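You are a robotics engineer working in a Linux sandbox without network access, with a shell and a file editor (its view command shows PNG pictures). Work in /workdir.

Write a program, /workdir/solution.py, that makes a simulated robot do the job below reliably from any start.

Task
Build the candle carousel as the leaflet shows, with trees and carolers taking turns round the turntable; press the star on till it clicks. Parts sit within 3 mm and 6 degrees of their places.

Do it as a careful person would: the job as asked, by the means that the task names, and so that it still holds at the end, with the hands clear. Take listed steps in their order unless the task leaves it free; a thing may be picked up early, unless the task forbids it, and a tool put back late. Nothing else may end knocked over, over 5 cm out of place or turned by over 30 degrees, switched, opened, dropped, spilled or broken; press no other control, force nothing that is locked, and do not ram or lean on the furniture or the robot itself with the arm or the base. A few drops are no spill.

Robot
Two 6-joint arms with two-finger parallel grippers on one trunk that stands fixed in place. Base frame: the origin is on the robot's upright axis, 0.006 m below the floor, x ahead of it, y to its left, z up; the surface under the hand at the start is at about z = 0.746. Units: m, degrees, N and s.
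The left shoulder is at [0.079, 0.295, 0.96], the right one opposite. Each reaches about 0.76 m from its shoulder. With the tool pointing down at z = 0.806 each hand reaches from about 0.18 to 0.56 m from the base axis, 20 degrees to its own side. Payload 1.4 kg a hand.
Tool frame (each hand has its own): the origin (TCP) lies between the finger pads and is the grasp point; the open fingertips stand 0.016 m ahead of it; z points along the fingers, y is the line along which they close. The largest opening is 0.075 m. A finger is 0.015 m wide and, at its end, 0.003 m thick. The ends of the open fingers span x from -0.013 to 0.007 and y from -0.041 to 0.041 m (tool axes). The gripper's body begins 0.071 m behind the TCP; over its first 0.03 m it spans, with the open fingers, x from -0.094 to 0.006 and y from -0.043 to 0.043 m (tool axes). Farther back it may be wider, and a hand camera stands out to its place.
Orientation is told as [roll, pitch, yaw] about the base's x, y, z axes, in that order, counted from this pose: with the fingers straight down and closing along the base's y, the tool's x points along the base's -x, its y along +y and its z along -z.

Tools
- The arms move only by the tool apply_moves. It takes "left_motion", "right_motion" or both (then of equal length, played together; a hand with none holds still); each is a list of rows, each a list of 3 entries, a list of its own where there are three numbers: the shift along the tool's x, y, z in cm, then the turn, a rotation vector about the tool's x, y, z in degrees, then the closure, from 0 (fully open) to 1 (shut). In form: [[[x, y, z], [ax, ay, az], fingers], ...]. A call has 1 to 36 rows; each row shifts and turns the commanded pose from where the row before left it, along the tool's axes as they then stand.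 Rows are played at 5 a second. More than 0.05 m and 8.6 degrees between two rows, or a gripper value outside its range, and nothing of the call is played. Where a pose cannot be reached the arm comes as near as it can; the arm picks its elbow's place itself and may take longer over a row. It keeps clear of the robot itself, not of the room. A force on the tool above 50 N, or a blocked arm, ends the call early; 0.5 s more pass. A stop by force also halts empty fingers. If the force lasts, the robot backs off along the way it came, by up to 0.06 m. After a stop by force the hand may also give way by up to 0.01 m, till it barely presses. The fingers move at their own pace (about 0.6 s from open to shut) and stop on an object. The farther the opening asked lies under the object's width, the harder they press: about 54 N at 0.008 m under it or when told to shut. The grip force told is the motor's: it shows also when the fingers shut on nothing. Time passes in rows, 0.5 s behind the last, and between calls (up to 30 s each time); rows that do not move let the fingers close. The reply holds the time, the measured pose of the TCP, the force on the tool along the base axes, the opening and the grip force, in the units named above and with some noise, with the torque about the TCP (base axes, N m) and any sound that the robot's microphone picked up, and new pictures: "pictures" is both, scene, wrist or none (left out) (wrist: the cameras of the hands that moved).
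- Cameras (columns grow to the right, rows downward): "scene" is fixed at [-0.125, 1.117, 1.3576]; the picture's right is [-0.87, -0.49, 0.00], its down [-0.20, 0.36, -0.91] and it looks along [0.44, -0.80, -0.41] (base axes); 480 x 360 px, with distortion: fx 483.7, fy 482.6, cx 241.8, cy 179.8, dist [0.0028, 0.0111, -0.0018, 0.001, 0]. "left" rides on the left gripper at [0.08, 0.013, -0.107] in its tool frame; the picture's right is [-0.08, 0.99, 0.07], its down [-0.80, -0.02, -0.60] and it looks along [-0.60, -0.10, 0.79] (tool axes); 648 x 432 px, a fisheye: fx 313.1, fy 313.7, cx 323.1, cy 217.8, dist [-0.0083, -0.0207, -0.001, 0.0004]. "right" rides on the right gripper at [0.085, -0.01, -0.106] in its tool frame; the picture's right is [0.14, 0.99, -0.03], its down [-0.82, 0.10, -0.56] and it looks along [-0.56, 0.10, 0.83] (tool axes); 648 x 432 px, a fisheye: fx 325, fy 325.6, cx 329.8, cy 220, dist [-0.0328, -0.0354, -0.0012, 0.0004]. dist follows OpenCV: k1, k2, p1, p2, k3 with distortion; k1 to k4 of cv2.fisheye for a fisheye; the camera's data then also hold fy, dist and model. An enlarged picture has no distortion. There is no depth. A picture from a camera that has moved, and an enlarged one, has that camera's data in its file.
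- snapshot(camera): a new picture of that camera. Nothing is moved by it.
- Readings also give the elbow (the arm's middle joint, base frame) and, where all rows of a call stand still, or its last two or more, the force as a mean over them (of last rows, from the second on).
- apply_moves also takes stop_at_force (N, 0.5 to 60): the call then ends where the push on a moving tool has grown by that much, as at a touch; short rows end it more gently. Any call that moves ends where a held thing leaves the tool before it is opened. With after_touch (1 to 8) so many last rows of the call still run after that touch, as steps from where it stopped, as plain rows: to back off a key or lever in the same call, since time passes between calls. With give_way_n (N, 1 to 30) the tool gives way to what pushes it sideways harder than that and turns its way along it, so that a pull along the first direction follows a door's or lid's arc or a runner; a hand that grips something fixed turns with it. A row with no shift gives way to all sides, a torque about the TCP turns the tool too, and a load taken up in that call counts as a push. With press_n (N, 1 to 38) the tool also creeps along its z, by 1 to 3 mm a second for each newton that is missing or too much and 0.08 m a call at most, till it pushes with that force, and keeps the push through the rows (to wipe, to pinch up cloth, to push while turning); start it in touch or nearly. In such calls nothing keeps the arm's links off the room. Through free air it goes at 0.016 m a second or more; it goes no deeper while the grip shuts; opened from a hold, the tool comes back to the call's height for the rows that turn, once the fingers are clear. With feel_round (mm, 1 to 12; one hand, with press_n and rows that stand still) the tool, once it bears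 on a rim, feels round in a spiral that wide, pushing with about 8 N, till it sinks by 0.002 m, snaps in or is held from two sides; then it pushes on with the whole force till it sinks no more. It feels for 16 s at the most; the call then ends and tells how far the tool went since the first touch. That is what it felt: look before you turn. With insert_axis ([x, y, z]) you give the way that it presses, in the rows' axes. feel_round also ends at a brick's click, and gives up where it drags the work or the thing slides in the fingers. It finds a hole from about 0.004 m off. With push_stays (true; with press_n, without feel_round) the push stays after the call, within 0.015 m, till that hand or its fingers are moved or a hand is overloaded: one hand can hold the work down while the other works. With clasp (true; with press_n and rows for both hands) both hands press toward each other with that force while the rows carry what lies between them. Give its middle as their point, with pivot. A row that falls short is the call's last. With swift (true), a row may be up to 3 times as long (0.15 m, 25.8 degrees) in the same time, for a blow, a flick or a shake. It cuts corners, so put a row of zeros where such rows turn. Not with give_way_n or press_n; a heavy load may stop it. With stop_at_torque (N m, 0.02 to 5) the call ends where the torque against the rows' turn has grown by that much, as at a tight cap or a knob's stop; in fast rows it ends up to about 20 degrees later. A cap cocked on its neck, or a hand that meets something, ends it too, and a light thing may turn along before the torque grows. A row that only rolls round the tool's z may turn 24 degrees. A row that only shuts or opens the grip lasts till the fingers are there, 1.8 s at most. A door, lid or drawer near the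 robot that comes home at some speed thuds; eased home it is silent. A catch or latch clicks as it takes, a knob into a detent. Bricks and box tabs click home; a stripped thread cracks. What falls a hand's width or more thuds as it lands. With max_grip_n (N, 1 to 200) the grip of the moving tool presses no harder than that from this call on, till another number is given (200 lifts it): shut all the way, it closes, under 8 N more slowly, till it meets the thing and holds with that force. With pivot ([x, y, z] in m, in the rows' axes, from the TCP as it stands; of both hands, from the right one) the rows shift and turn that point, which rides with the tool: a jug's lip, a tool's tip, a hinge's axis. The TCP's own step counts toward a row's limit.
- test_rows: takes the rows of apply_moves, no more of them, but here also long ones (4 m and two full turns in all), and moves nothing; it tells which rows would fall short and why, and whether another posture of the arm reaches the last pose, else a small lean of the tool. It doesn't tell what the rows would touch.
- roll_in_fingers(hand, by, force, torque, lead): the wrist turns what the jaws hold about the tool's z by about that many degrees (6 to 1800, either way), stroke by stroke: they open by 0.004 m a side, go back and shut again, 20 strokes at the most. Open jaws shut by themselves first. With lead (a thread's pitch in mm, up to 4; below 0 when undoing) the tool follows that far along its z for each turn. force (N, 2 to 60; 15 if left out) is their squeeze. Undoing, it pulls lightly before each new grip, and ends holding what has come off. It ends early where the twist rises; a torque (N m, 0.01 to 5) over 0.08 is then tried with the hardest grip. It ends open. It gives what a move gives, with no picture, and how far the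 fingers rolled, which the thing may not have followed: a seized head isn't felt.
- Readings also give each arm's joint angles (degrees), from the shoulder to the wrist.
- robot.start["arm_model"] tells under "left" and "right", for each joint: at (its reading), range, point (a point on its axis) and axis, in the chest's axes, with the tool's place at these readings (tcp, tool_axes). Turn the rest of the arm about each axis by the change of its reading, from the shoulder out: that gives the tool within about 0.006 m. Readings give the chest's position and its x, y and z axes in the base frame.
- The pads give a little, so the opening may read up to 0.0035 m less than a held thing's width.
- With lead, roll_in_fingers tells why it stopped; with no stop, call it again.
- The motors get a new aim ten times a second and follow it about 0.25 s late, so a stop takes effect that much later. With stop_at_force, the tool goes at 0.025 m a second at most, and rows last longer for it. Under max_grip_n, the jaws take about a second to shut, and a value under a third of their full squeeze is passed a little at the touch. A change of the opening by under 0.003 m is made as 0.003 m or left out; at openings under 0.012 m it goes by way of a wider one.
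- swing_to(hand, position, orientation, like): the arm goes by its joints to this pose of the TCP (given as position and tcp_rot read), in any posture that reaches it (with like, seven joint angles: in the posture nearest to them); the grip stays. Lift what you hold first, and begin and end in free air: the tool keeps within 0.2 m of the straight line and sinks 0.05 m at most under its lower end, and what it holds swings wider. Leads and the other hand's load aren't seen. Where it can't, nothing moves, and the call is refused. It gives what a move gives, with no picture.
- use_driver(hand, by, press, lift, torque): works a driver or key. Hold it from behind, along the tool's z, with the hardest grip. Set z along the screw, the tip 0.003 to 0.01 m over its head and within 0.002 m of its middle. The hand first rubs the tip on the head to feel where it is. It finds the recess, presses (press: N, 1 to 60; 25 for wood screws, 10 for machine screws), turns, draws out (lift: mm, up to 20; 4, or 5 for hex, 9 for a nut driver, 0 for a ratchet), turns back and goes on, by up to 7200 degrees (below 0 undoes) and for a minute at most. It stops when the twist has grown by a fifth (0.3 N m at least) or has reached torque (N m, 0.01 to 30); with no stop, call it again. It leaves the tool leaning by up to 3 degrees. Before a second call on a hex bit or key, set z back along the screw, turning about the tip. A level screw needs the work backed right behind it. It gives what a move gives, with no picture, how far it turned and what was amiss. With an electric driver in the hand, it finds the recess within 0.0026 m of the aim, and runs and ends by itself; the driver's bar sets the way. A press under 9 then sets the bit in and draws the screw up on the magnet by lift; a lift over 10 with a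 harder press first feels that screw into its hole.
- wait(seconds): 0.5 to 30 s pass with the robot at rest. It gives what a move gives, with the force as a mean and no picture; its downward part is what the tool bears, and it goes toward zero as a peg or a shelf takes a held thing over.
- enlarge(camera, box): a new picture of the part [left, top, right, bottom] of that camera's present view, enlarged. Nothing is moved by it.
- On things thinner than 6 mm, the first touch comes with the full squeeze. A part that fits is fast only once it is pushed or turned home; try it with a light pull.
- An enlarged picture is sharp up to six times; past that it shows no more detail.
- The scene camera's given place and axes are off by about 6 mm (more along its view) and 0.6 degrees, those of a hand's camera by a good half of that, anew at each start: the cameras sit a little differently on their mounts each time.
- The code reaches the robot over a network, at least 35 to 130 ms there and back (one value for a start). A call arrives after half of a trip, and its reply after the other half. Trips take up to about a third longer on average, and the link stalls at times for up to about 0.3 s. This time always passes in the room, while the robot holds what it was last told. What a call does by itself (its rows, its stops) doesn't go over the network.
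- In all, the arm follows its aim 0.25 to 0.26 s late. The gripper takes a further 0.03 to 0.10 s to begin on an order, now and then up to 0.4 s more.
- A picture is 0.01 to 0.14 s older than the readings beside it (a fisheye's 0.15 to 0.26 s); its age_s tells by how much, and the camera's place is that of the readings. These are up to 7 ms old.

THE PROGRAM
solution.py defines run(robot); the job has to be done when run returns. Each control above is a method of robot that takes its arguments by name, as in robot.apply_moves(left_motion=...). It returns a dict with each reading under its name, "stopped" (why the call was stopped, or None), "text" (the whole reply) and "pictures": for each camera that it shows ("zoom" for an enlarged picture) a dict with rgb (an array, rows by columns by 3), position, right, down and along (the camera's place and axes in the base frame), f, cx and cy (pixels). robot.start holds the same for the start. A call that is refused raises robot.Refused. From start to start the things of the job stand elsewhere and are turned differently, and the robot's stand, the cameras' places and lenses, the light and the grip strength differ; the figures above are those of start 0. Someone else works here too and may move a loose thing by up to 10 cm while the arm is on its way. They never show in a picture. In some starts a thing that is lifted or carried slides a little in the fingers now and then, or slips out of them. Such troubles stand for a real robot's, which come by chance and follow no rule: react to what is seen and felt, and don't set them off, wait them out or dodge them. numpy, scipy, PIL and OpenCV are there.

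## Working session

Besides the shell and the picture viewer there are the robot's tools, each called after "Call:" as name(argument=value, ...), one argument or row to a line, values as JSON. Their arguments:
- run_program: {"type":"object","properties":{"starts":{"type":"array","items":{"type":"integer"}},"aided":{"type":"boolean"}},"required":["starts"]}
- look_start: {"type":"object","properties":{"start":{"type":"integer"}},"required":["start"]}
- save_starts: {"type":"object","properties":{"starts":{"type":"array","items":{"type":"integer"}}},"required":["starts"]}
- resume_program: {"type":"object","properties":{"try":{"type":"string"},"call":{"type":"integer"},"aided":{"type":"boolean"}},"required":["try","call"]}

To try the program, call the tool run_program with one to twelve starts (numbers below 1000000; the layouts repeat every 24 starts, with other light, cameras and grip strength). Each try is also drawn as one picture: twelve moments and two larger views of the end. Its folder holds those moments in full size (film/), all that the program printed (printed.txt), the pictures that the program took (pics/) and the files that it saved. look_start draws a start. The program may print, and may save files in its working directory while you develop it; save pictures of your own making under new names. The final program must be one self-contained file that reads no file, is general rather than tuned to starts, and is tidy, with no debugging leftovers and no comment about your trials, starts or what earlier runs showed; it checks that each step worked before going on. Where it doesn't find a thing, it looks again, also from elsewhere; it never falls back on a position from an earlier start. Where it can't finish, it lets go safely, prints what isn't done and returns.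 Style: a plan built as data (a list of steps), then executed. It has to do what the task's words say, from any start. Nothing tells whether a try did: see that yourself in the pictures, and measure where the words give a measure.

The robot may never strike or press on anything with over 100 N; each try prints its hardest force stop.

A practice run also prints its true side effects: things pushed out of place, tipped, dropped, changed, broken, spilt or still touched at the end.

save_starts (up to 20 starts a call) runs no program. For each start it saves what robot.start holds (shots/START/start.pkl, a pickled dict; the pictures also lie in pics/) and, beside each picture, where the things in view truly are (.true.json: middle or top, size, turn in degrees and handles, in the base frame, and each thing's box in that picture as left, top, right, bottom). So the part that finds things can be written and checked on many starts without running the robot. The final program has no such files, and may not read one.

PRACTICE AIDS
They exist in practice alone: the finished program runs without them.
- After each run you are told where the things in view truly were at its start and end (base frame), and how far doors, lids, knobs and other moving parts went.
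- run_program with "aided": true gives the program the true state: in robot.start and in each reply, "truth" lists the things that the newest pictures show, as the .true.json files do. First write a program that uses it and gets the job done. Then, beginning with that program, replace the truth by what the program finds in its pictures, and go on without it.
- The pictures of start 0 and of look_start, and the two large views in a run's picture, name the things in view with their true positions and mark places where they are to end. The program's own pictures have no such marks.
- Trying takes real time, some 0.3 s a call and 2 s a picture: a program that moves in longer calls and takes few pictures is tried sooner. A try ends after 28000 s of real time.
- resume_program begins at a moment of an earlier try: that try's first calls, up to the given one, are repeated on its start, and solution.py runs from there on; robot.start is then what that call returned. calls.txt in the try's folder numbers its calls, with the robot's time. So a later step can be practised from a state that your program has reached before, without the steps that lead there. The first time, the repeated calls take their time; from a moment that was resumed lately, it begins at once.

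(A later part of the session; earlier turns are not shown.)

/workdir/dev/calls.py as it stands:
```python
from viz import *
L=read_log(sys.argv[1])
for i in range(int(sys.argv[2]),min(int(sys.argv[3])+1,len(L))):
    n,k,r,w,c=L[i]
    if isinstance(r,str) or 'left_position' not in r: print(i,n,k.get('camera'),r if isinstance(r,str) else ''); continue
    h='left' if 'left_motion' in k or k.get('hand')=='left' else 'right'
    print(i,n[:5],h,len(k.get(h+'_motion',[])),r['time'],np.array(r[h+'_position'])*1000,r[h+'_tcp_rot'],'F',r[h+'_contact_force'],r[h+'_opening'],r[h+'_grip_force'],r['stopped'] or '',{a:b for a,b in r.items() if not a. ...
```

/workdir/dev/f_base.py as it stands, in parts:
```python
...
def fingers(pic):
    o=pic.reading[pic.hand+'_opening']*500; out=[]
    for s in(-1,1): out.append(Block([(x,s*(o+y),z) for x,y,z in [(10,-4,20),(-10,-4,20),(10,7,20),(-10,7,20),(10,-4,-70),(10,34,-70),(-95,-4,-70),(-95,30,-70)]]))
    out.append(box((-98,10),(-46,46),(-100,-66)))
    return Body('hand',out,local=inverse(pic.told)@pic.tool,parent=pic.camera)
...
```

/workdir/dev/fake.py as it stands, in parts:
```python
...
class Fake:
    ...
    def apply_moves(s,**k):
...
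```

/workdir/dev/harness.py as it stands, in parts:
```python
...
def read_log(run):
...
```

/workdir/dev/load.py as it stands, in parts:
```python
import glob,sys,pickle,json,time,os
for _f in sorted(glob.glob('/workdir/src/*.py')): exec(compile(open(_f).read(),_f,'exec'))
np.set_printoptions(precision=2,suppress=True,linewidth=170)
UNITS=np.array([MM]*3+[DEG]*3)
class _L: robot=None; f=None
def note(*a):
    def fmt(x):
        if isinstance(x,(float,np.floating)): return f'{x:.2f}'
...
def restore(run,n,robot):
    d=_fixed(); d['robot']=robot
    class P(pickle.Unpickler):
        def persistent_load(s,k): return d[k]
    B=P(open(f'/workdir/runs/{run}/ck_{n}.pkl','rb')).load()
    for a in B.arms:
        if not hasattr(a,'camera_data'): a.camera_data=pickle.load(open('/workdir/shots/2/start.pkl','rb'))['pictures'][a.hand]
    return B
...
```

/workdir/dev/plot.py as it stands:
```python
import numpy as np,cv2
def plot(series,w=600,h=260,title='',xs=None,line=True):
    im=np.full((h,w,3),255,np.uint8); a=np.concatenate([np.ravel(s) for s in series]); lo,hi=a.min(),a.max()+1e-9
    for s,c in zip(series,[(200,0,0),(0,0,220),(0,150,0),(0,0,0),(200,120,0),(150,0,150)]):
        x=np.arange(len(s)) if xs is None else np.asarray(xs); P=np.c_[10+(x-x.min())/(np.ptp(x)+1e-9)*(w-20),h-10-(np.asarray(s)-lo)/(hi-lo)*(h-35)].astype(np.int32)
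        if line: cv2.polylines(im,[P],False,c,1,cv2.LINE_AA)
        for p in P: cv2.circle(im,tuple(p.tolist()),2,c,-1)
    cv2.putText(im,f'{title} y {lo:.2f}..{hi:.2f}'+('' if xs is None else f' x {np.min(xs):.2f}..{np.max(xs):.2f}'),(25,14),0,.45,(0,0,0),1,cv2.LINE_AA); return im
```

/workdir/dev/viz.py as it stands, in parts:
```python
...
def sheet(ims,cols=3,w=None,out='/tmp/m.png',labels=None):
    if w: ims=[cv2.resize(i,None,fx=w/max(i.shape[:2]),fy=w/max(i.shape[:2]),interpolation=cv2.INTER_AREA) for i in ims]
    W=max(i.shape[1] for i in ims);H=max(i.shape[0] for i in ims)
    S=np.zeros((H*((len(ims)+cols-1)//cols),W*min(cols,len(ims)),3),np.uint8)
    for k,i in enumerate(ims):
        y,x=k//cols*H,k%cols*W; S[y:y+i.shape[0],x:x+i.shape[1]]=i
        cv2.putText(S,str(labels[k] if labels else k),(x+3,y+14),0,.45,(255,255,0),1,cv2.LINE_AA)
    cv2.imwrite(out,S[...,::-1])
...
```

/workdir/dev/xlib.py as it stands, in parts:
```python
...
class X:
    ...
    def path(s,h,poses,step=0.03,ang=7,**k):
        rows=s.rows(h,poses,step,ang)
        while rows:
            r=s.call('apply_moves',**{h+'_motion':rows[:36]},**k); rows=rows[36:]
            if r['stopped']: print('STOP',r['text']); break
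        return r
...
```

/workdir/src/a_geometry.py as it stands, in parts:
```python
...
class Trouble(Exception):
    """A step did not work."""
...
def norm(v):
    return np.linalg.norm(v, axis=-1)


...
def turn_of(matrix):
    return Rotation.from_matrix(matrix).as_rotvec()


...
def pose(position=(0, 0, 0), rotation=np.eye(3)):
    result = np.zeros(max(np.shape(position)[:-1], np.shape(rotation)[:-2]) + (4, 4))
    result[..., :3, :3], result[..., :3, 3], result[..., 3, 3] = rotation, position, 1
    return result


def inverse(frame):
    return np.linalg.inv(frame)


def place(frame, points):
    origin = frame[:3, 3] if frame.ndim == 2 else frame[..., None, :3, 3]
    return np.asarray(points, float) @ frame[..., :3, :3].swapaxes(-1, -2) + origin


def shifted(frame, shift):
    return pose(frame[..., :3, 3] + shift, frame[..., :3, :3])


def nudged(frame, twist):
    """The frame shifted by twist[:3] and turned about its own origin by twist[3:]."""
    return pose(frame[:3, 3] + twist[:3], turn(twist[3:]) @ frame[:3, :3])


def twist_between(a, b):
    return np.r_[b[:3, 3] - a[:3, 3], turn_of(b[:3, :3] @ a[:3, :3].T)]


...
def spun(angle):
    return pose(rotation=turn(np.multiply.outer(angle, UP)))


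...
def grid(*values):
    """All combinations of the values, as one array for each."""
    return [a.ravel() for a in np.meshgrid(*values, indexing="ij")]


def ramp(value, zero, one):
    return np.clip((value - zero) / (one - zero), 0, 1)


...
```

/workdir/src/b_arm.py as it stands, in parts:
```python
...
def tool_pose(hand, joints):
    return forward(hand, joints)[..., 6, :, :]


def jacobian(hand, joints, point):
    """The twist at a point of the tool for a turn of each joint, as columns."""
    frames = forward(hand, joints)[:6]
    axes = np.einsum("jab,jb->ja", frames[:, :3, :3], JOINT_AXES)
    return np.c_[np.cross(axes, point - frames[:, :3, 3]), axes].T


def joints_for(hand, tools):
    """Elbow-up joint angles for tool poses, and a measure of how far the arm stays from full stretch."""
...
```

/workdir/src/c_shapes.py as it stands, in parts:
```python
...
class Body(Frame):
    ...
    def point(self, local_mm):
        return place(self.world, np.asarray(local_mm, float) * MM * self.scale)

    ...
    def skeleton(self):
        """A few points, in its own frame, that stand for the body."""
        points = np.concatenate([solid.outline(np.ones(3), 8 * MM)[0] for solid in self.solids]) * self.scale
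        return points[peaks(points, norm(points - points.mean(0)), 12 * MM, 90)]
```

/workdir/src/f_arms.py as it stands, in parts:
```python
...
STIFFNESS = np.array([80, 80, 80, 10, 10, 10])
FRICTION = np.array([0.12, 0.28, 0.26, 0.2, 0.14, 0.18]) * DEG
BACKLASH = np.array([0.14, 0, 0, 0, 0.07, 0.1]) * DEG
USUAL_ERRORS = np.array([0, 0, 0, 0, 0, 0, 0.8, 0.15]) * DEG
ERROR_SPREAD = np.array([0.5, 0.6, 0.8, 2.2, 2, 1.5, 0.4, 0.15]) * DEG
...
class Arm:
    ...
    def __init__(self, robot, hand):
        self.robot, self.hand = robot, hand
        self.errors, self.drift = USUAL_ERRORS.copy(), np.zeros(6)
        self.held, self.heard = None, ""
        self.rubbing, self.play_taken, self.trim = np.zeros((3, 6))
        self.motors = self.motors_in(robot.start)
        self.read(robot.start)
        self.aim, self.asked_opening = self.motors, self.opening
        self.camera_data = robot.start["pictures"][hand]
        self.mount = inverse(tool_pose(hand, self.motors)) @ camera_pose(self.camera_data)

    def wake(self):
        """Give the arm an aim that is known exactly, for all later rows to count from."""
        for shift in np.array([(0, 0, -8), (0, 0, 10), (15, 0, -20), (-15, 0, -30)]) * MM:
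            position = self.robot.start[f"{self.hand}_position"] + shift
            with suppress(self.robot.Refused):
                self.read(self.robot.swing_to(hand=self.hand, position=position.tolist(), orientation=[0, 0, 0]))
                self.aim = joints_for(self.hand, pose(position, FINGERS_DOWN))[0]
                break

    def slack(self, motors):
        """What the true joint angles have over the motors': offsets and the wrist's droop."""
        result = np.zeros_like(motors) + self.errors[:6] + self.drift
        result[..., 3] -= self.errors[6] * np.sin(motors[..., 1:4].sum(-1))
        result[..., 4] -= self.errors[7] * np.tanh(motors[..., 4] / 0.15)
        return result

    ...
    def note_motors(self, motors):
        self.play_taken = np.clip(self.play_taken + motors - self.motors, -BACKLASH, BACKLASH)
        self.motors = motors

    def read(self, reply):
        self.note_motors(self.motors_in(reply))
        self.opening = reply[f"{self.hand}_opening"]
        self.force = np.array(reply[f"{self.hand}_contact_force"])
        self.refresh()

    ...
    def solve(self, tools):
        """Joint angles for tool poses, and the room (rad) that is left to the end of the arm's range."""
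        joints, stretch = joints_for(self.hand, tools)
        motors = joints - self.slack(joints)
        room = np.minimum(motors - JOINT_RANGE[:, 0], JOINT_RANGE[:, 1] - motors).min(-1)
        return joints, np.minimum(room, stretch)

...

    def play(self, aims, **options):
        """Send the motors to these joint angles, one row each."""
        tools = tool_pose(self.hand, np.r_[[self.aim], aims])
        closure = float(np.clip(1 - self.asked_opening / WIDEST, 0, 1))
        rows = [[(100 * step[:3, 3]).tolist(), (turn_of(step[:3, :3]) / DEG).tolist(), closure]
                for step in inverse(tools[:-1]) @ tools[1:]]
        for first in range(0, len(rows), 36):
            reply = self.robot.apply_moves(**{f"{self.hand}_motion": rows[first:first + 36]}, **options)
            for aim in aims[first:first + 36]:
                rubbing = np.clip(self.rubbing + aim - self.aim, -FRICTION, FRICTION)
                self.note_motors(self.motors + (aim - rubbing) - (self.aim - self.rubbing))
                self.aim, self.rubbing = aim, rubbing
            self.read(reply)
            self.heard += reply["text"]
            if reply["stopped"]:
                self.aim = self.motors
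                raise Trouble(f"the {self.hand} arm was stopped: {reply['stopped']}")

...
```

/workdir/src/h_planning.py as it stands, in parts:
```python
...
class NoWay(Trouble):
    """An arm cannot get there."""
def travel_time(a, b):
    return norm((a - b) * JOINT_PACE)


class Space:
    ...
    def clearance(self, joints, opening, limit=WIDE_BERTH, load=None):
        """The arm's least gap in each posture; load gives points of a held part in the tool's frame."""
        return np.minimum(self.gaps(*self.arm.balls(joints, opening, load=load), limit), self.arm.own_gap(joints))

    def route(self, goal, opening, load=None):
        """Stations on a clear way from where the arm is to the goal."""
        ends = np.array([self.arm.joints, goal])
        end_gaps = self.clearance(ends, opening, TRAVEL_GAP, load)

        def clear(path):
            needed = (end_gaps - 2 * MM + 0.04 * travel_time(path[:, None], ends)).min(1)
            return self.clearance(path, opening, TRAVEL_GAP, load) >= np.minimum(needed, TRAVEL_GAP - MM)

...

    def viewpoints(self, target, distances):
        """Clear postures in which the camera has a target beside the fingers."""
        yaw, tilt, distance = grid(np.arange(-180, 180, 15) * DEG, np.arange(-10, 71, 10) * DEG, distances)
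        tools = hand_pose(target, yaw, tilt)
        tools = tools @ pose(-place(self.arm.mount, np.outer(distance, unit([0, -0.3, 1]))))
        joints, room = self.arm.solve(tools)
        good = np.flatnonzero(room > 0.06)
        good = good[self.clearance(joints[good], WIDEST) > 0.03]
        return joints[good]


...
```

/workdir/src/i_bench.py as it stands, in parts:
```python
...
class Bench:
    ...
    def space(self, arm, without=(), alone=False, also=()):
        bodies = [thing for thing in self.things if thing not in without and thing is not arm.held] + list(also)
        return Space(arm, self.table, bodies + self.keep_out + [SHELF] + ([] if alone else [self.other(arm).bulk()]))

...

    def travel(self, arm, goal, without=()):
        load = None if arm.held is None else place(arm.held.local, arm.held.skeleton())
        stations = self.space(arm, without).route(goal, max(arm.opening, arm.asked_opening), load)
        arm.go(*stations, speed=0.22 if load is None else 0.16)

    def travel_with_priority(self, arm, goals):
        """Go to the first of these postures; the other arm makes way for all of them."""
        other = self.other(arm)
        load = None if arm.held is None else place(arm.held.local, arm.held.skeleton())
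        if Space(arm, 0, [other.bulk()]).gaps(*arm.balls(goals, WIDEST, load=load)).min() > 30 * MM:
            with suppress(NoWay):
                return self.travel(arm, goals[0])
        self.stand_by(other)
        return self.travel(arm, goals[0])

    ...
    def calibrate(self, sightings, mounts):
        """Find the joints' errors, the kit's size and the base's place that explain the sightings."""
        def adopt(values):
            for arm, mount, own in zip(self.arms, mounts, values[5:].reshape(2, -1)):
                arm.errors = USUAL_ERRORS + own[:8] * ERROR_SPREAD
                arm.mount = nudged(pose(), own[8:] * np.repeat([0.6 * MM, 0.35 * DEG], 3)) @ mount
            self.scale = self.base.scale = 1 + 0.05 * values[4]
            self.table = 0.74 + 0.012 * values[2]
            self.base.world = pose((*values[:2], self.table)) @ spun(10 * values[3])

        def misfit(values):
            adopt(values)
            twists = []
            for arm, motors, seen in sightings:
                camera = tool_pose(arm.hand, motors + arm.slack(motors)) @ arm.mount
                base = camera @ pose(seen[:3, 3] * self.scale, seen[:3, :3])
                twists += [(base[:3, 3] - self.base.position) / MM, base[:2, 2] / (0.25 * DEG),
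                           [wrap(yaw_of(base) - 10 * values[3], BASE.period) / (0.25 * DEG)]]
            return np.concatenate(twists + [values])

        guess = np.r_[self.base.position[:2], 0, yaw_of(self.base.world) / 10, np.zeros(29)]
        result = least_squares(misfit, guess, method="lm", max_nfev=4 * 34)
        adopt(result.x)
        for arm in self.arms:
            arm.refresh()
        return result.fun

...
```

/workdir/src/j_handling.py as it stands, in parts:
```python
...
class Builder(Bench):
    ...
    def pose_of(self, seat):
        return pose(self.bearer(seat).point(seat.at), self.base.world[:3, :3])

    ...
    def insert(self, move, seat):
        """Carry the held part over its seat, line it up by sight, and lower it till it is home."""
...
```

View /tmp/m.png

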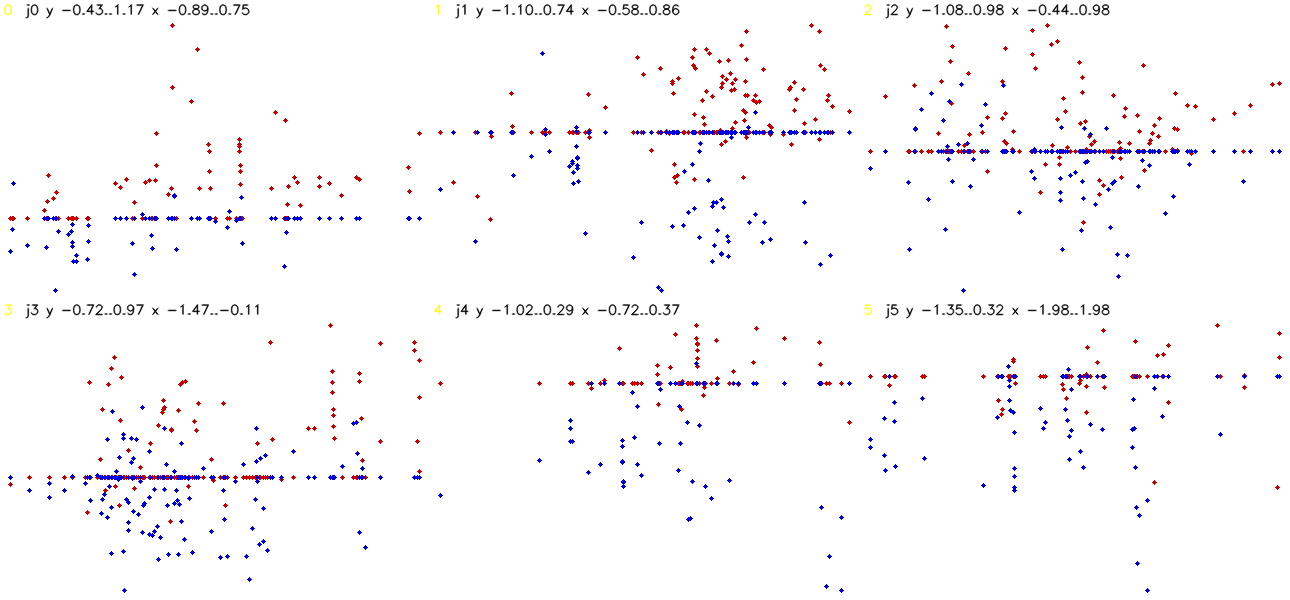

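```bash
cd /workdir/dev && cat > f_fric4.py <<'E'
from f_fric2 import *
from plot import plot
M=pickle.load(open('/tmp/M.pkl','rb'))
F=np.array([.16,.32,.22,.21,.24,.2])*DEG
ims=[]
for h in HANDS:
    s=np.zeros(6); R=[];I=[];J=[]
    for e in M[h]:
        for a,b in zip(e['path'],e['path'][1:]): s=np.clip(s+b-a,-F,F)
        if norm(e['F'])<2.5: R.append(twist_between(tool_pose(h,e['path'][-1]-s),tool_pose(h,e['m']))/U); I.append(e['i']); J.append(e['m']/DEG)
    R=np.array(R);J=np.array(J)
    ims+=[plot(R[:,:3].T,640,300,h+' xyz'),plot(R[:,3:].T,640,300,h+' rot')]
sheet(ims,2)
E
python f_fric4.py; python - <<'E'
from viz import *
L=read_log('017'); print(L[423][2]['text']); 
import collections
c=collections.Counter(k for n,kk,r,*_ in L if not isinstance(r,str) for k in r); print(c)
E
```

```text
time: 820.1
left_position: [0.4035, 0.0687, 0.8459]
left_tcp_rot: [-2.4, -25.8, -30.2]
left_contact_force: [-1.2, 0.6, 6.7]
left_torque: [0.06, 0.14, 0.01]
left_opening: 0.0146
left_grip_force: 56.3
left_joint angles: [33.2, 23.9, 0.0, 108.2, 22.0, 88.9, 2.7]
left_elbow: [0.166, 0.23, 1.2013]
right_position: [0.2877, -0.0575, 0.9304]
right_tcp_rot: [-1.4, -29.2, 47.5]
right_contact_force: [0.3, -0.2, -0.4]
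right_torque: [-0.03, 0.01, -0.01]
right_opening: 0.0749
right_grip_force: 0.0
right_joint angles: [47.5, -2.3, 0.0, 120.3, 32.8, 91.4, 0.0]
right_elbow: [0.0661, -0.2931, 1.224]
left joints allow a turn about the tool's z of: [120.0, -120.0]
chest position: [-0.0, -0.0002, 0.9599]
chest axes: [[1.0, 0.0, 0.0001], [0.0, 1.0, 0.0], [-0.0001, 0.0, 1.0]]
Counter({'stopped': 636, 'text': 636, 'pictures': 636, 'time': 439, 'left_position': 439, 'left_tcp_rot': 439, 'left_contact_force': 439, 'left_torque': 439, 'left_opening': 439, 'left_grip_force': 439, 'left_joint angles': 439, 'left_elbow': 439, 'right_position': 439, 'right_tcp_rot': 439, 'right_contact_force': 439, 'right_torque': 439, 'right_opening': 439, 'right_grip_force': 439, 'right_joint angles': 439, 'right_elbow': 439, 'chest position': 439, 'chest axes': 439, "left joints allow a turn about the tool's z of": 334, "right joints allow a turn about the tool's z of": 105, 'taken': 61, 'left_mean force': 45, 'right_mean force': 45, '1.73 times; it has an f, cx and cy of its own': 3, '2.61 times; it has an f, cx and cy of its own': 3, '2.97 times; it has an f, cx and cy of its own': 3, '1.06 times; it has an f, cx and cy of its own': 3, '2.07 times; it has an f, cx and cy of its own': 3, '1.08 times; it has an f, cx and cy of its own': 3, '2.08 times; it has an f, cx and cy of its own': 3, '1.38 times; it has an f, cx and cy of its own': 3, '1.40 times; it has an f, cx and cy of its own': 2, '3.27 times; it has an f, cx and cy of its own': 2, '1.16 times; it has an f, cx and cy of its own': 2, '5.22 times; it has an f, cx and cy of its own': 2, '1.20 times; it has an f, cx and cy of its own': 2, '3.08 times; it has an f, cx and cy of its own': 2, '2.86 times; it has an f, cx and cy of its own': 2, '1.33 times; it has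 an f, cx and cy of its own': 2, '2.85 times; it has an f, cx and cy of its own': 2, '1.19 times; it has an f, cx and cy of its own': 2, '0.73 times; it has an f, cx and cy of its own': 2, '3.42 times; it has an f, cx and cy of its own': 2, '1.90 times; it has an f, cx and cy of its own': 2, '1.86 times; it has an f, cx and cy of its own': 2, '2.04 times; it has an f, cx and cy of its own': 2, '1.71 times; it has an f, cx and cy of its own': 2, '2.20 times; it has an f, cx and cy of its own': 2, '2.84 times; it has an f, cx and cy of its own': 2, '3.05 times; it has an f, cx and cy of its own': 2, '2.60 times; it has an f, cx and cy of its own': 2, '1.45 times; it has an f, cx and cy of its own': 2, '1.46 times; it has an f, cx and cy of its own': 2, '2.24 times; it has an f, cx and cy of its own': 2, 'stopped in row 7 (left hand)': 1, 'arm_model': 1, '1.39 times; it has an f, cx and cy of its own': 1, '2.70 times; it has an f, cx and cy of its own': 1, '1.43 times; it has an f, cx and cy of its own': 1, '2.64 times; it has an f, cx and cy of its own': 1, '1.27 times; it has an f, cx and cy of its own': 1, '1.77 times; it has an f, cx and cy of its own': 1, '1.35 times; it has an f, cx and cy of its own': 1, '3.14 times; it has an f, cx and cy of its own': 1, '3.03 times; it has an f, cx and cy of its own': 1, '1.70 times; it has an f, cx and cy of its own': 1, '3.02 times; it has an f, cx and cy of its own': 1, '1.44 times; it has an f, cx and cy of its own': 1, '1.30 times; it has an f, cx and cy of its own': 1, '2.91 times; it has an f, cx and cy of its own': 1, '1.23 times; it has an f, cx and cy of its own': 1, '1.75 times; it has an f, cx and cy of its own': 1, '5.16 times; it has an f, cx and cy of its own': 1, '5.19 times; it has an f, cx and cy of its own': 1, '1.49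 times; it has an f, cx and cy of its own': 1, '3.01 times; it has an f, cx and cy of its own': 1, '1.22 times; it has an f, cx and cy of its own': 1, '1.80 times; it has an f, cx and cy of its own': 1, '5.39 times; it has an f, cx and cy of its own': 1, '2.94 times; it has an f, cx and cy of its own': 1, '1.28 times; it has an f, cx and cy of its own': 1, '2.89 times; it has an f, cx and cy of its own': 1, '1.18 times; it has an f, cx and cy of its own': 1, '1.66 times; it has an f, cx and cy of its own': 1, '3.20 times; it has an f, cx and cy of its own': 1, '1.29 times; it has an f, cx and cy of its own': 1, '2.27 times; it has an f, cx and cy of its own': 1, '2.50 times; it has an f, cx and cy of its own': 1, '2.71 times; it has an f, cx and cy of its own': 1, '1.62 times; it has an f, cx and cy of its own': 1, '2.73 times; it has an f, cx and cy of its own': 1, '3.25 times; it has an f, cx and cy of its own': 1, '3.10 times; it has an f, cx and cy of its own': 1, '3.46 times; it has an f, cx and cy of its own': 1, '0.74 times; it has an f, cx and cy of its own': 1, '1.65 times; it has an f, cx and cy of its own': 1, '3.22 times; it has an f, cx and cy of its own': 1, '1.09 times; it has an f, cx and cy of its own': 1, '1.07 times; it has an f, cx and cy of its own': 1, '1.05 times; it has an f, cx and cy of its own': 1, '2.13 times; it has an f, cx and cy of its own': 1, '1.72 times; it has an f, cx and cy of its own': 1, '3.24 times; it has an f, cx and cy of its own': 1, '1.11 times; it has an f, cx and cy of its own': 1, '3.29 times; it has an f, cx and cy of its own': 1, '0.75 times; it has an f, cx and cy of its own': 1, '2.98 times; it has an f, cx and cy of its own': 1, '1.52 times; it has an f, cx and cy of its own': 1, '2.17 times; it has an f, cx and cy of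 its own': 1, '2.02 times; it has an f, cx and cy of its own': 1, '2.31 times; it has an f, cx and cy of its own': 1, '2.47 times; it has an f, cx and cy of its own': 1, '2.03 times; it has an f, cx and cy of its own': 1, '2.00 times; it has an f, cx and cy of its own': 1, '2.25 times; it has an f, cx and cy of its own': 1, '1.99 times; it has an f, cx and cy of its own': 1, '2.22 times; it has an f, cx and cy of its own': 1, '1.92 times; it has an f, cx and cy of its own': 1, '2.53 times; it has an f, cx and cy of its own': 1, '2.38 times; it has an f, cx and cy of its own': 1, '2.51 times; it has an f, cx and cy of its own': 1, '4.64 times; it has an f, cx and cy of its own': 1})
```

View /tmp/m.png

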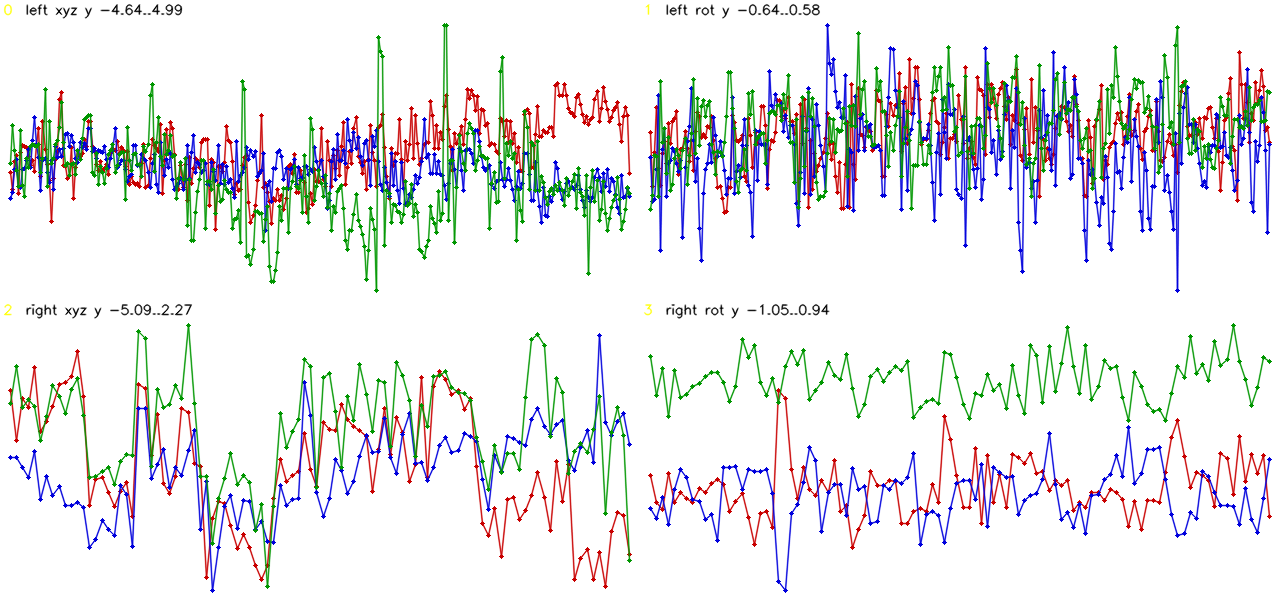

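```bash
cd /workdir/dev && cat > f_fric5.py <<'E'
from f_fric2 import *
def sim(h,ms,F,K,KR):
    E=np.eye(4); out=[]
    for e in ms:
        P=E@e['T']; path=joints_for(h,P)[0]; m=e['m0']
        for a in path[1:]: m=np.clip(m,a-F,a+F)
        tw=twist_between(tool_pose(h,m),e['Tm'])
        if norm(e['F'])<2.5 and e['free0']:
            out.append(np.r_[tw/U,len(path)-1]); E=nudged(P[-1],tw*np.repeat([K,KR],3))@inverse(e['T'][-1])
    return np.array(out)
M=pickle.load(open('/tmp/M.pkl','rb')); sets=[(h,M[h]) for h in HANDS]
for h,ms in sets:
    f0=True
    for e in ms: e['T']=tool_pose(h,e['path']); e['Tm']=tool_pose(h,e['m']); e['free0']=f0; f0=norm(e['F'])<2.5
    r=least_squares(lambda x:(sim(h,ms,x[:6]*DEG,x[6],x[7])[:,:6]*[1,1,1,3,3,3]).ravel(),[.16,.32,.22,.21,.24,.2,.3,.1],diff_step=.03,max_nfev=8,loss='soft_l1')
    o=sim(h,ms,r.x[:6]*DEG,*r.x[6:]); print(h,r.x,o.std(0),o[o[:,6]<3].std(0),o[o[:,6]>7].std(0))
    for K in ((.15,.05),(.3,.1),(.3,.3),(.5,.2)): print(K,np.sqrt((sim(h,ms,r.x[:6]*DEG,*K)**2).mean(0)))
E
time python f_fric5.py; python calls.py 015 0 4
```

```text
left [0.17 0.36 0.22 0.2  0.22 0.13 0.18 0.07] [0.65 0.55 0.9  0.12 0.17 0.13 5.69] [0.58 0.46 0.7  0.12 0.14 0.12 0.43] [0.69 0.66 0.85 0.14 0.21 0.17 6.33]
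(0.15, 0.05) [0.65 0.55 0.9  0.12 0.17 0.13 7.98]
(0.3, 0.1) [0.67 0.55 0.91 0.12 0.18 0.13 7.98]
(0.3, 0.3) [0.67 0.55 0.91 0.13 0.18 0.13 7.98]
(0.5, 0.2) [0.69 0.56 0.96 0.13 0.18 0.13 7.98]
right [0.14 0.31 0.22 0.13 0.25 0.17 0.24 0.21] [0.69 0.84 0.98 0.19 0.18 0.18 4.28] [0.73 0.81 0.85 0.2  0.16 0.15 0.43] [0.65 0.81 0.7  0.16 0.22 0.24 3.32]
(0.15, 0.05) [0.78 0.9  1.01 0.2  0.21 0.22 6.92]
(0.3, 0.1) [0.75 0.84 1.   0.19 0.19 0.2  6.92]
(0.3, 0.3) [0.68 0.85 0.99 0.19 0.18 0.18 6.92]
(0.5, 0.2) [0.75 0.89 1.03 0.19 0.19 0.18 6.92]
0 start right 0 0.0 [264.6 -62.7 967.3] [0.2, 0.3, 0.2] F [0.3, 0.2, 0.0] 0.0749 0.0  {'arm_model': {'left': {'at': [11.79, 7.59, 0.01, 99.54, 73.02, 90.37, 11.97], 'range': [[-148.0, 173.0], [-88.0, 118.0], [0.0, 0.0], [2.0, 175.0], [-88.0, 88.0], [2.0, 178.0], [-118.0, 118.0]], 'point': [[0.06, 0.3, -0.0409], [0.0796, 0.2959, 0.0], [0.0796, 0.2959, 0.0], [0.1137, 0.2888, 0.2617], [0.3602, 0.2373, 0.2468], [0.3987, 0.2293, 0.1727], [0.36, 0.2376, 0.1375]], 'axis': [[0.0, 0.0, -1.0], [0.2043, 0.9789, 0.0], [0.0, 0.0, 0.0], [0.2043, 0.9789, 0.0], [0.2043, 0.9789, 0.0], [0.9789, -0.2043, -0.0027], [0.0014, -0.0069, 1.0]], 'slides': [False, False, False, False, False, False, False], 'tcp': [0.3158, 0.2384, 0.0066], 'tool_axes': [[-1.0, -0.0031, 0.0013], [-0.0031, 1.0, 0.0069], [-0.0014, 0.0069, -1.0]]}, 'right': {'at': [43.52, 15.83, 0.0, 89.47, 74.78, 89.68, 43.37], 'range': [[-148.0, 173.0], [-88.0, 118.0], [0.0, 0.0], [2.0, 175.0], [-88.0, 88.0], [2.0, 178.0], [-118.0, 118.0]], 'point': [[0.06, -0.3, -0.0409], [0.0745, -0.2862, 0.0], [0.0745, -0.2862, 0.0], [0.1267, -0.2366, 0.254], [0.3095, -0.063, 0.2472], [0.3381, -0.0359, 0.1732], [0.3093, -0.063, 0.1379]], 'axis': [[0.0, 0.0, 1.0], [-0.6886, 0.7251, 0.0], [0.0, 0.0, 0.0], [-0.6886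, 0.7251, 0.0], [-0.6886, 0.7251, 0.0], [-0.7251, -0.6886, 0.0013], [-0.0048, 0.0032, -1.0]], 'slides': [False, False, False, False, False, False, False], 'tcp': [0.2647, -0.0627, 0.0072], 'tool_axes': [[-1.0, -0.0027, 0.0048], [-0.0027, 1.0, 0.0032], [-0.0048, 0.0032, -1.0]]}}}
1 swing left 0 0.8 [315.4 238.5 959.7] [0.1, 0.1, 0.0] F [1.2, -0.6, 0.2] 0.0749 0.1  
2 swing right 0 1.6 [264.8 -63.1 960. ] [0.2, 0.3, 0.1] F [0.9, 0.8, 0.9] 0.0749 0.0  
3 apply left 8 3.8 [ 340.6  299.8 1008.6] [-0.2, -19.4, -34.9] F [0.5, -0.8, -0.4] 0.0749 0.0  
4 apply left 1 4.8 [ 340.6  300.1 1009.8] [0.2, -19.9, -35.0] F [0.5, 0.0, -0.4] 0.0304 0.1  
real	0m12.409s
user	0m13.177s
sys	0m0.068s
```

```bash
cd /workdir && python - <<'E'
def sub(p,a,b,new):
    s=open(p).read(); i=s.index(a); j=s.index(b,i) if b else len(s); open(p,'w').write(s[:i]+new+s[j:])
def rep(p,a,b):
    s=open(p).read(); assert s.count(a)==1,(a,s.count(a)); open(p,'w').write(s.replace(a,b))
open('dev/ed.py','w').write('''import glob
def F(p): return glob.glob('/workdir/src/'+p+'*')[0] if len(p)==1 else p
def sub(p,a,b,new):
    p=F(p); s=open(p).read(); assert s.count(a)==1,(a,s.count(a)); i=s.index(a); j=s.index(b,i+1) if b else len(s); open(p,'w').write(s[:i]+new+s[j:])
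def rep(p,a,b):
    p=F(p); s=open(p).read(); assert s.count(a)==1,(a,s.count(a)); open(p,'w').write(s.replace(a,b))
''')
E
cd dev && python - <<'E'
from ed import *
rep('f','FRICTION = np.array([0.12, 0.28, 0.26, 0.2, 0.14, 0.18]) * DEG','FRICTION = np.array([0.15, 0.32, 0.22, 0.18, 0.21, 0.15]) * DEG')
rep('f','self.rubbing, self.play_taken, self.trim = np.zeros((3, 6))','self.play_taken, self.strain = np.zeros((2, 6))')
sub('f','    def wake(self):','    def slack(','')
rep('i','''        for arm in self.arms:
            arm.wake()
''','')
sub('f','    def play(self, aims',None,'''    def send(self, aims, openings):
        """Play one call's rows. Rows count from the last aim, so what is taken for that is corrected afterwards."""
        tools = tool_pose(self.hand, np.r_[[self.aim], aims])
        rows = [[(100 * step[:3, 3]).tolist(), (turn_of(step[:3, :3]) / DEG).tolist(), float(ramp(opening, WIDEST, 0))]
                for step, opening in zip(inverse(tools[:-1]) @ tools[1:], openings)]
        reply = self.robot.apply_moves(**{f"{self.hand}_motion": rows})
        for aim in aims - self.strain:
            self.note_motors(np.clip(self.motors, aim - FRICTION, aim + FRICTION))
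        expected, force = tool_pose(self.hand, self.motors), self.force
        self.read(reply)
        self.heard += reply["text"]
        if reply["stopped"]:
            self.aim, self.strain = self.motors, np.zeros(6)
            raise Trouble(f"the {self.hand} arm was {reply['stopped']}")
        surprise = twist_between(expected, tool_pose(self.hand, self.motors)) * np.repeat([0.25, 0.12], 3)
        self.aim = joints_for(self.hand, nudged(tools[-1], surprise * (norm([force, self.force]).max() < TOUCH)))[0]

    def play(self, targets, last_opening=None):
        """Take the motors to these angles, a row each, with aims that make up for friction and backlash."""
        aims, lead = [self.aim], 0
        for target, before in zip(targets, [self.motors - self.play_taken, *targets]):
            lead = np.clip(lead + (target - before) / (0.12 * DEG), -1, 1)
            aim = target + self.strain + lead * (FRICTION + BACKLASH) + (1 - np.abs(lead)) * self.play_taken
            aims += list(np.linspace(aims[-1], aim, 2 + int(self.lengths([aims[-1], aim])[0] / 0.048))[1:])
        openings = [self.asked_opening] * len(aims)
        if last_opening is not None:
            self.asked_opening = openings[-1] = last_opening
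        for first in range(1, len(aims), 36):
            self.send(np.array(aims[first:first + 36]), openings[first:first + 36])

    def lengths(self, path):
        """The length of each step of a path of joint angles, with turns counted as lengths too."""
        tools = tool_pose(self.hand, path)
        steps = inverse(tools[:-1]) @ tools[1:]
        return np.maximum(norm(steps[:, :3, 3]), 0.34 * norm(turn_of(steps[:, :3, :3])))

    def follow(self, legs, speeds):
        """Go along legs of joint angles, each begun and ended gently."""
        targets = [self.motors - self.play_taken]
        for leg, speed in zip(legs, speeds):
            corners = np.r_[targets[-1:], self.motors_for(np.atleast_2d(leg))]
            fine = np.concatenate([np.linspace(a, b, 12) for a, b in zip(corners, corners[1:])])
            rows = np.r_[0, np.cumsum(self.lengths(fine) / (speed / 5) + 1e-9)]
            shares = np.r_[0.45, np.ones(int(np.ceil(max(rows[-1] - 0.9, 0)))), 0.45]
            marks = np.cumsum(shares) * rows[-1] / shares.sum()
            targets += list(np.stack([np.interp(marks, rows, column) for column in fine.T], 1))
        self.play(targets[1:] + targets[-1:])

    def motors_for(self, joints):
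        return joints - self.slack(joints - self.slack(joints))

    def glide(self, goal, speed=0.06):
        """Take the tool along a straight line to a pose."""
        twist = twist_between(self.tool.world, goal)
        tools = np.array([nudged(self.tool.world, share * twist) for share in np.linspace(0.125, 1, 8)])
        self.follow([self.solve(tools)[0]], [speed])

    def miss(self, goal, points):
        """How far points of the tool are from where they would be at the goal; heights count less."""
        return norm((place(goal, points) - place(self.tool.world, points)) * [1, 1, 0.4]).max()

    def home_in(self, goal, points=(0, 0, 0), tolerance=MM, tries=4):
        """Aim anew till these points of the tool are where they would be at the goal."""
        for _ in range(tries):
            if self.miss(goal, points) > tolerance:
                self.play([self.motors_for(self.solve(goal)[0])] * 2)

    def bear(self, force, point):
        """From the next move on, wind the joints' springs up so that they exert a force at a point."""
        self.strain = jacobian(self.hand, self.joints, point)[:3].T @ force / STIFFNESS

    def set_fingers(self, opening):
        """Stop pushing on what the hand touches, and then move the fingers."""
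        self.strain = np.zeros(6)
        self.play([self.motors - self.play_taken] * 3, opening)
''')
rep('f','USUAL_ERRORS = np','TOUCH = 3.0\nUSUAL_ERRORS = np')
sub('h','    def route(self','    def viewpoints','''    def waypoints(self, ends):
        """Postures that lead up or back from the two ends, and some that lie over the way between them."""
        random = np.random.default_rng(0)
        shares = np.clip(random.uniform(-0.5, 1.5, (200, 1)) + random.normal(0, 0.25, (200, 6)), 0, 1)
        lift, bend = random.uniform(0, 0.7, 200), random.uniform(-1.2, 0.6, 200)
        nodes = ends[0] + shares * (ends[1] - ends[0])
        nodes[:, 1:4] += lift[:, None] * np.c_[-np.ones(200), -bend, 1 + bend]
        up, back = (np.outer(a[1:], UP) for a in grid((0, 0.035, 0.07, 0.11, 0.16, 0.22), (0, 0.05, 0.1)))
        for tool in tool_pose(self.arm.hand, ends):
            nodes = np.r_[nodes, self.arm.solve(pose(up) @ tool @ pose(-back))[0]]
        return nodes[self.arm.solve(tool_pose(self.arm.hand, nodes))[1] > 0]

    def route(self, goal, opening, load=None):
        """Stations on a clear way from where the arm is to the goal, and for each whether the way to it is narrow."""
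        ends = np.array([self.arm.joints, goal])
        end_gaps = self.clearance(ends, opening, TRAVEL_GAP, load)

        def narrowness(path):
            """From 0 where there is all the room that is wished to 1 where there is just enough."""
            wished, least = ((end_gaps - less + growth * travel_time(path[:, None], ends)).min(1)
                             for less, growth in ((2 * MM, 0.04), (3.5 * MM, 0.004)))
            gaps = self.clearance(path, opening, TRAVEL_GAP, load)
            return ramp(gaps, np.minimum(wished, TRAVEL_GAP - MM), np.minimum(least, TRAVEL_GAP / 3))

        nodes = self.waypoints(ends)
        nodes = np.r_[ends, nodes[narrowness(nodes) < 0.6]]
        costs, checked = travel_time(nodes[:, None], nodes) + 0.3 + narrowness(nodes), {}
        for _ in range(300):
            before = dijkstra(costs, indices=0, return_predecessors=True)[1]
            stations = [1]
            while stations[0] > 0:
                stations.insert(0, before[stations[0]])
            if stations[0] < 0:
                break
            legs = list(zip(stations, stations[1:]))
            for a, b in sorted(set(legs) - set(checked)):
                path = np.linspace(nodes[a], nodes[b], int(40 * travel_time(nodes[a], nodes[b])) + 4)
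                worst = checked[a, b] = narrowness(path).max()
                if worst > 0:
                    costs += 0.5 * worst * np.outer(*(np.exp(-travel_time(nodes, nodes[k]) / 0.2) for k in (a, b)))
                    costs[a, b] += 4 * worst if worst < 1 else np.inf
                    break
            else:
                return nodes[stations[1:]], np.array([checked[leg] > 0.1 for leg in legs])
        raise NoWay(f"the {self.arm.hand} arm has no clear way")

''')
sub('i','    def travel(self','    def travel_with','''    def travel(self, arm, goal):
        load = None if arm.held is None else place(arm.held.local, arm.held.skeleton())
        stations, narrow = self.space(arm).route(goal, max(arm.opening, arm.asked_opening), load)
        arm.drift = np.zeros(6)
        arm.follow(stations, np.where(narrow, 0.09, 0.22 if load is None else 0.16))

''')
E
cat > t_route.py <<'E'
from viz import *
for n,k in ((148,(2,2)),(310,(3,0)),(635,(6,3))):
    B=restore('017_start2',n,None); arm=[a for a in B.arms if a.held][0]; seat=PLAN[k[0]].seats[k[1]]
    load=place(arm.held.local,arm.held.skeleton()); sp=B.space(arm)
    T=shifted(B.pose_of(seat),.035*UP)@spun(SPINS)@inverse(arm.held.local); J,room=arm.solve(T); g=sp.clearance(J,arm.opening,load=load)
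    for q in np.flatnonzero((room>.05)&(g>.002))[::2]:
        t=time.time()
        try: r=sp.route(J[q],arm.opening,load)[1]
        except NoWay: r=None
        print(n,q,round(g[q]/MM,1),r,round(time.time()-t,1))
E
python t_route.py; python - <<'E'
from viz import *
for r in sorted(glob.glob('/workdir/runs/01[14]*')):
    L=read_log(r.split('/')[-1]); f=[norm(x[2][h+'_contact_force']) for x in L if not isinstance(x[2],str) and 'time' in x[2] for h in HANDS]; print(np.percentile(f,[50,95,100]).round(1),end=' ')
E
```

```text
148 0 15.4 [False False] 0.1
148 9 16.7 [False False False] 0.2
148 11 18.7 [False False False] 0.1
148 13 15.7 [False False] 0.1
148 15 14.9 [False False] 0.0
148 17 16.7 [False False] 0.1
148 19 15.2 [False False] 0.0
148 21 15.3 [False False] 0.0
148 23 16.5 [False False] 0.0
310 0 19.6 [False False] 0.1
310 2 19.6 [False False] 0.2
310 4 19.6 [False False] 0.1
310 6 19.6 [False False] 0.1
310 17 19.6 [False False] 0.1
310 19 19.6 [False False] 0.0
310 21 19.6 [False False] 0.0
310 23 19.6 [False False] 0.1
635 0 4.5 None 0.9
635 2 20.0 [False False False False] 0.6
635 4 20.3 None 1.1
635 6 20.3 None 1.3
[1.1 2.5 3.1] [1.1 2.5 4.5] [1.2 3.7 5.1] [1.1 2.3 3.3] [1.1 3.  5.6] [1.1 3.  5. ] [1.  2.6 4.3] [1.1 2.7 3.6] [1.1 2.5 3.8] [0.9 0.9 0.9] [1.2 2.3 3.9] [1.  2.1 2.9] [1.  2.1 2.3] [1.  2.1 2.6] [1.2 2.4 2.9] [1.  1.7 1.8] [1.2 2.2 5.2] [1.2 2.4 4.9] [1.  2.4 4.9] [1.  2.  2.8] [0.9 2.5 4.5] [1.  2.2 2.9] [0.9 1.8 4.5] [1.1 2.3 2.9] 
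```

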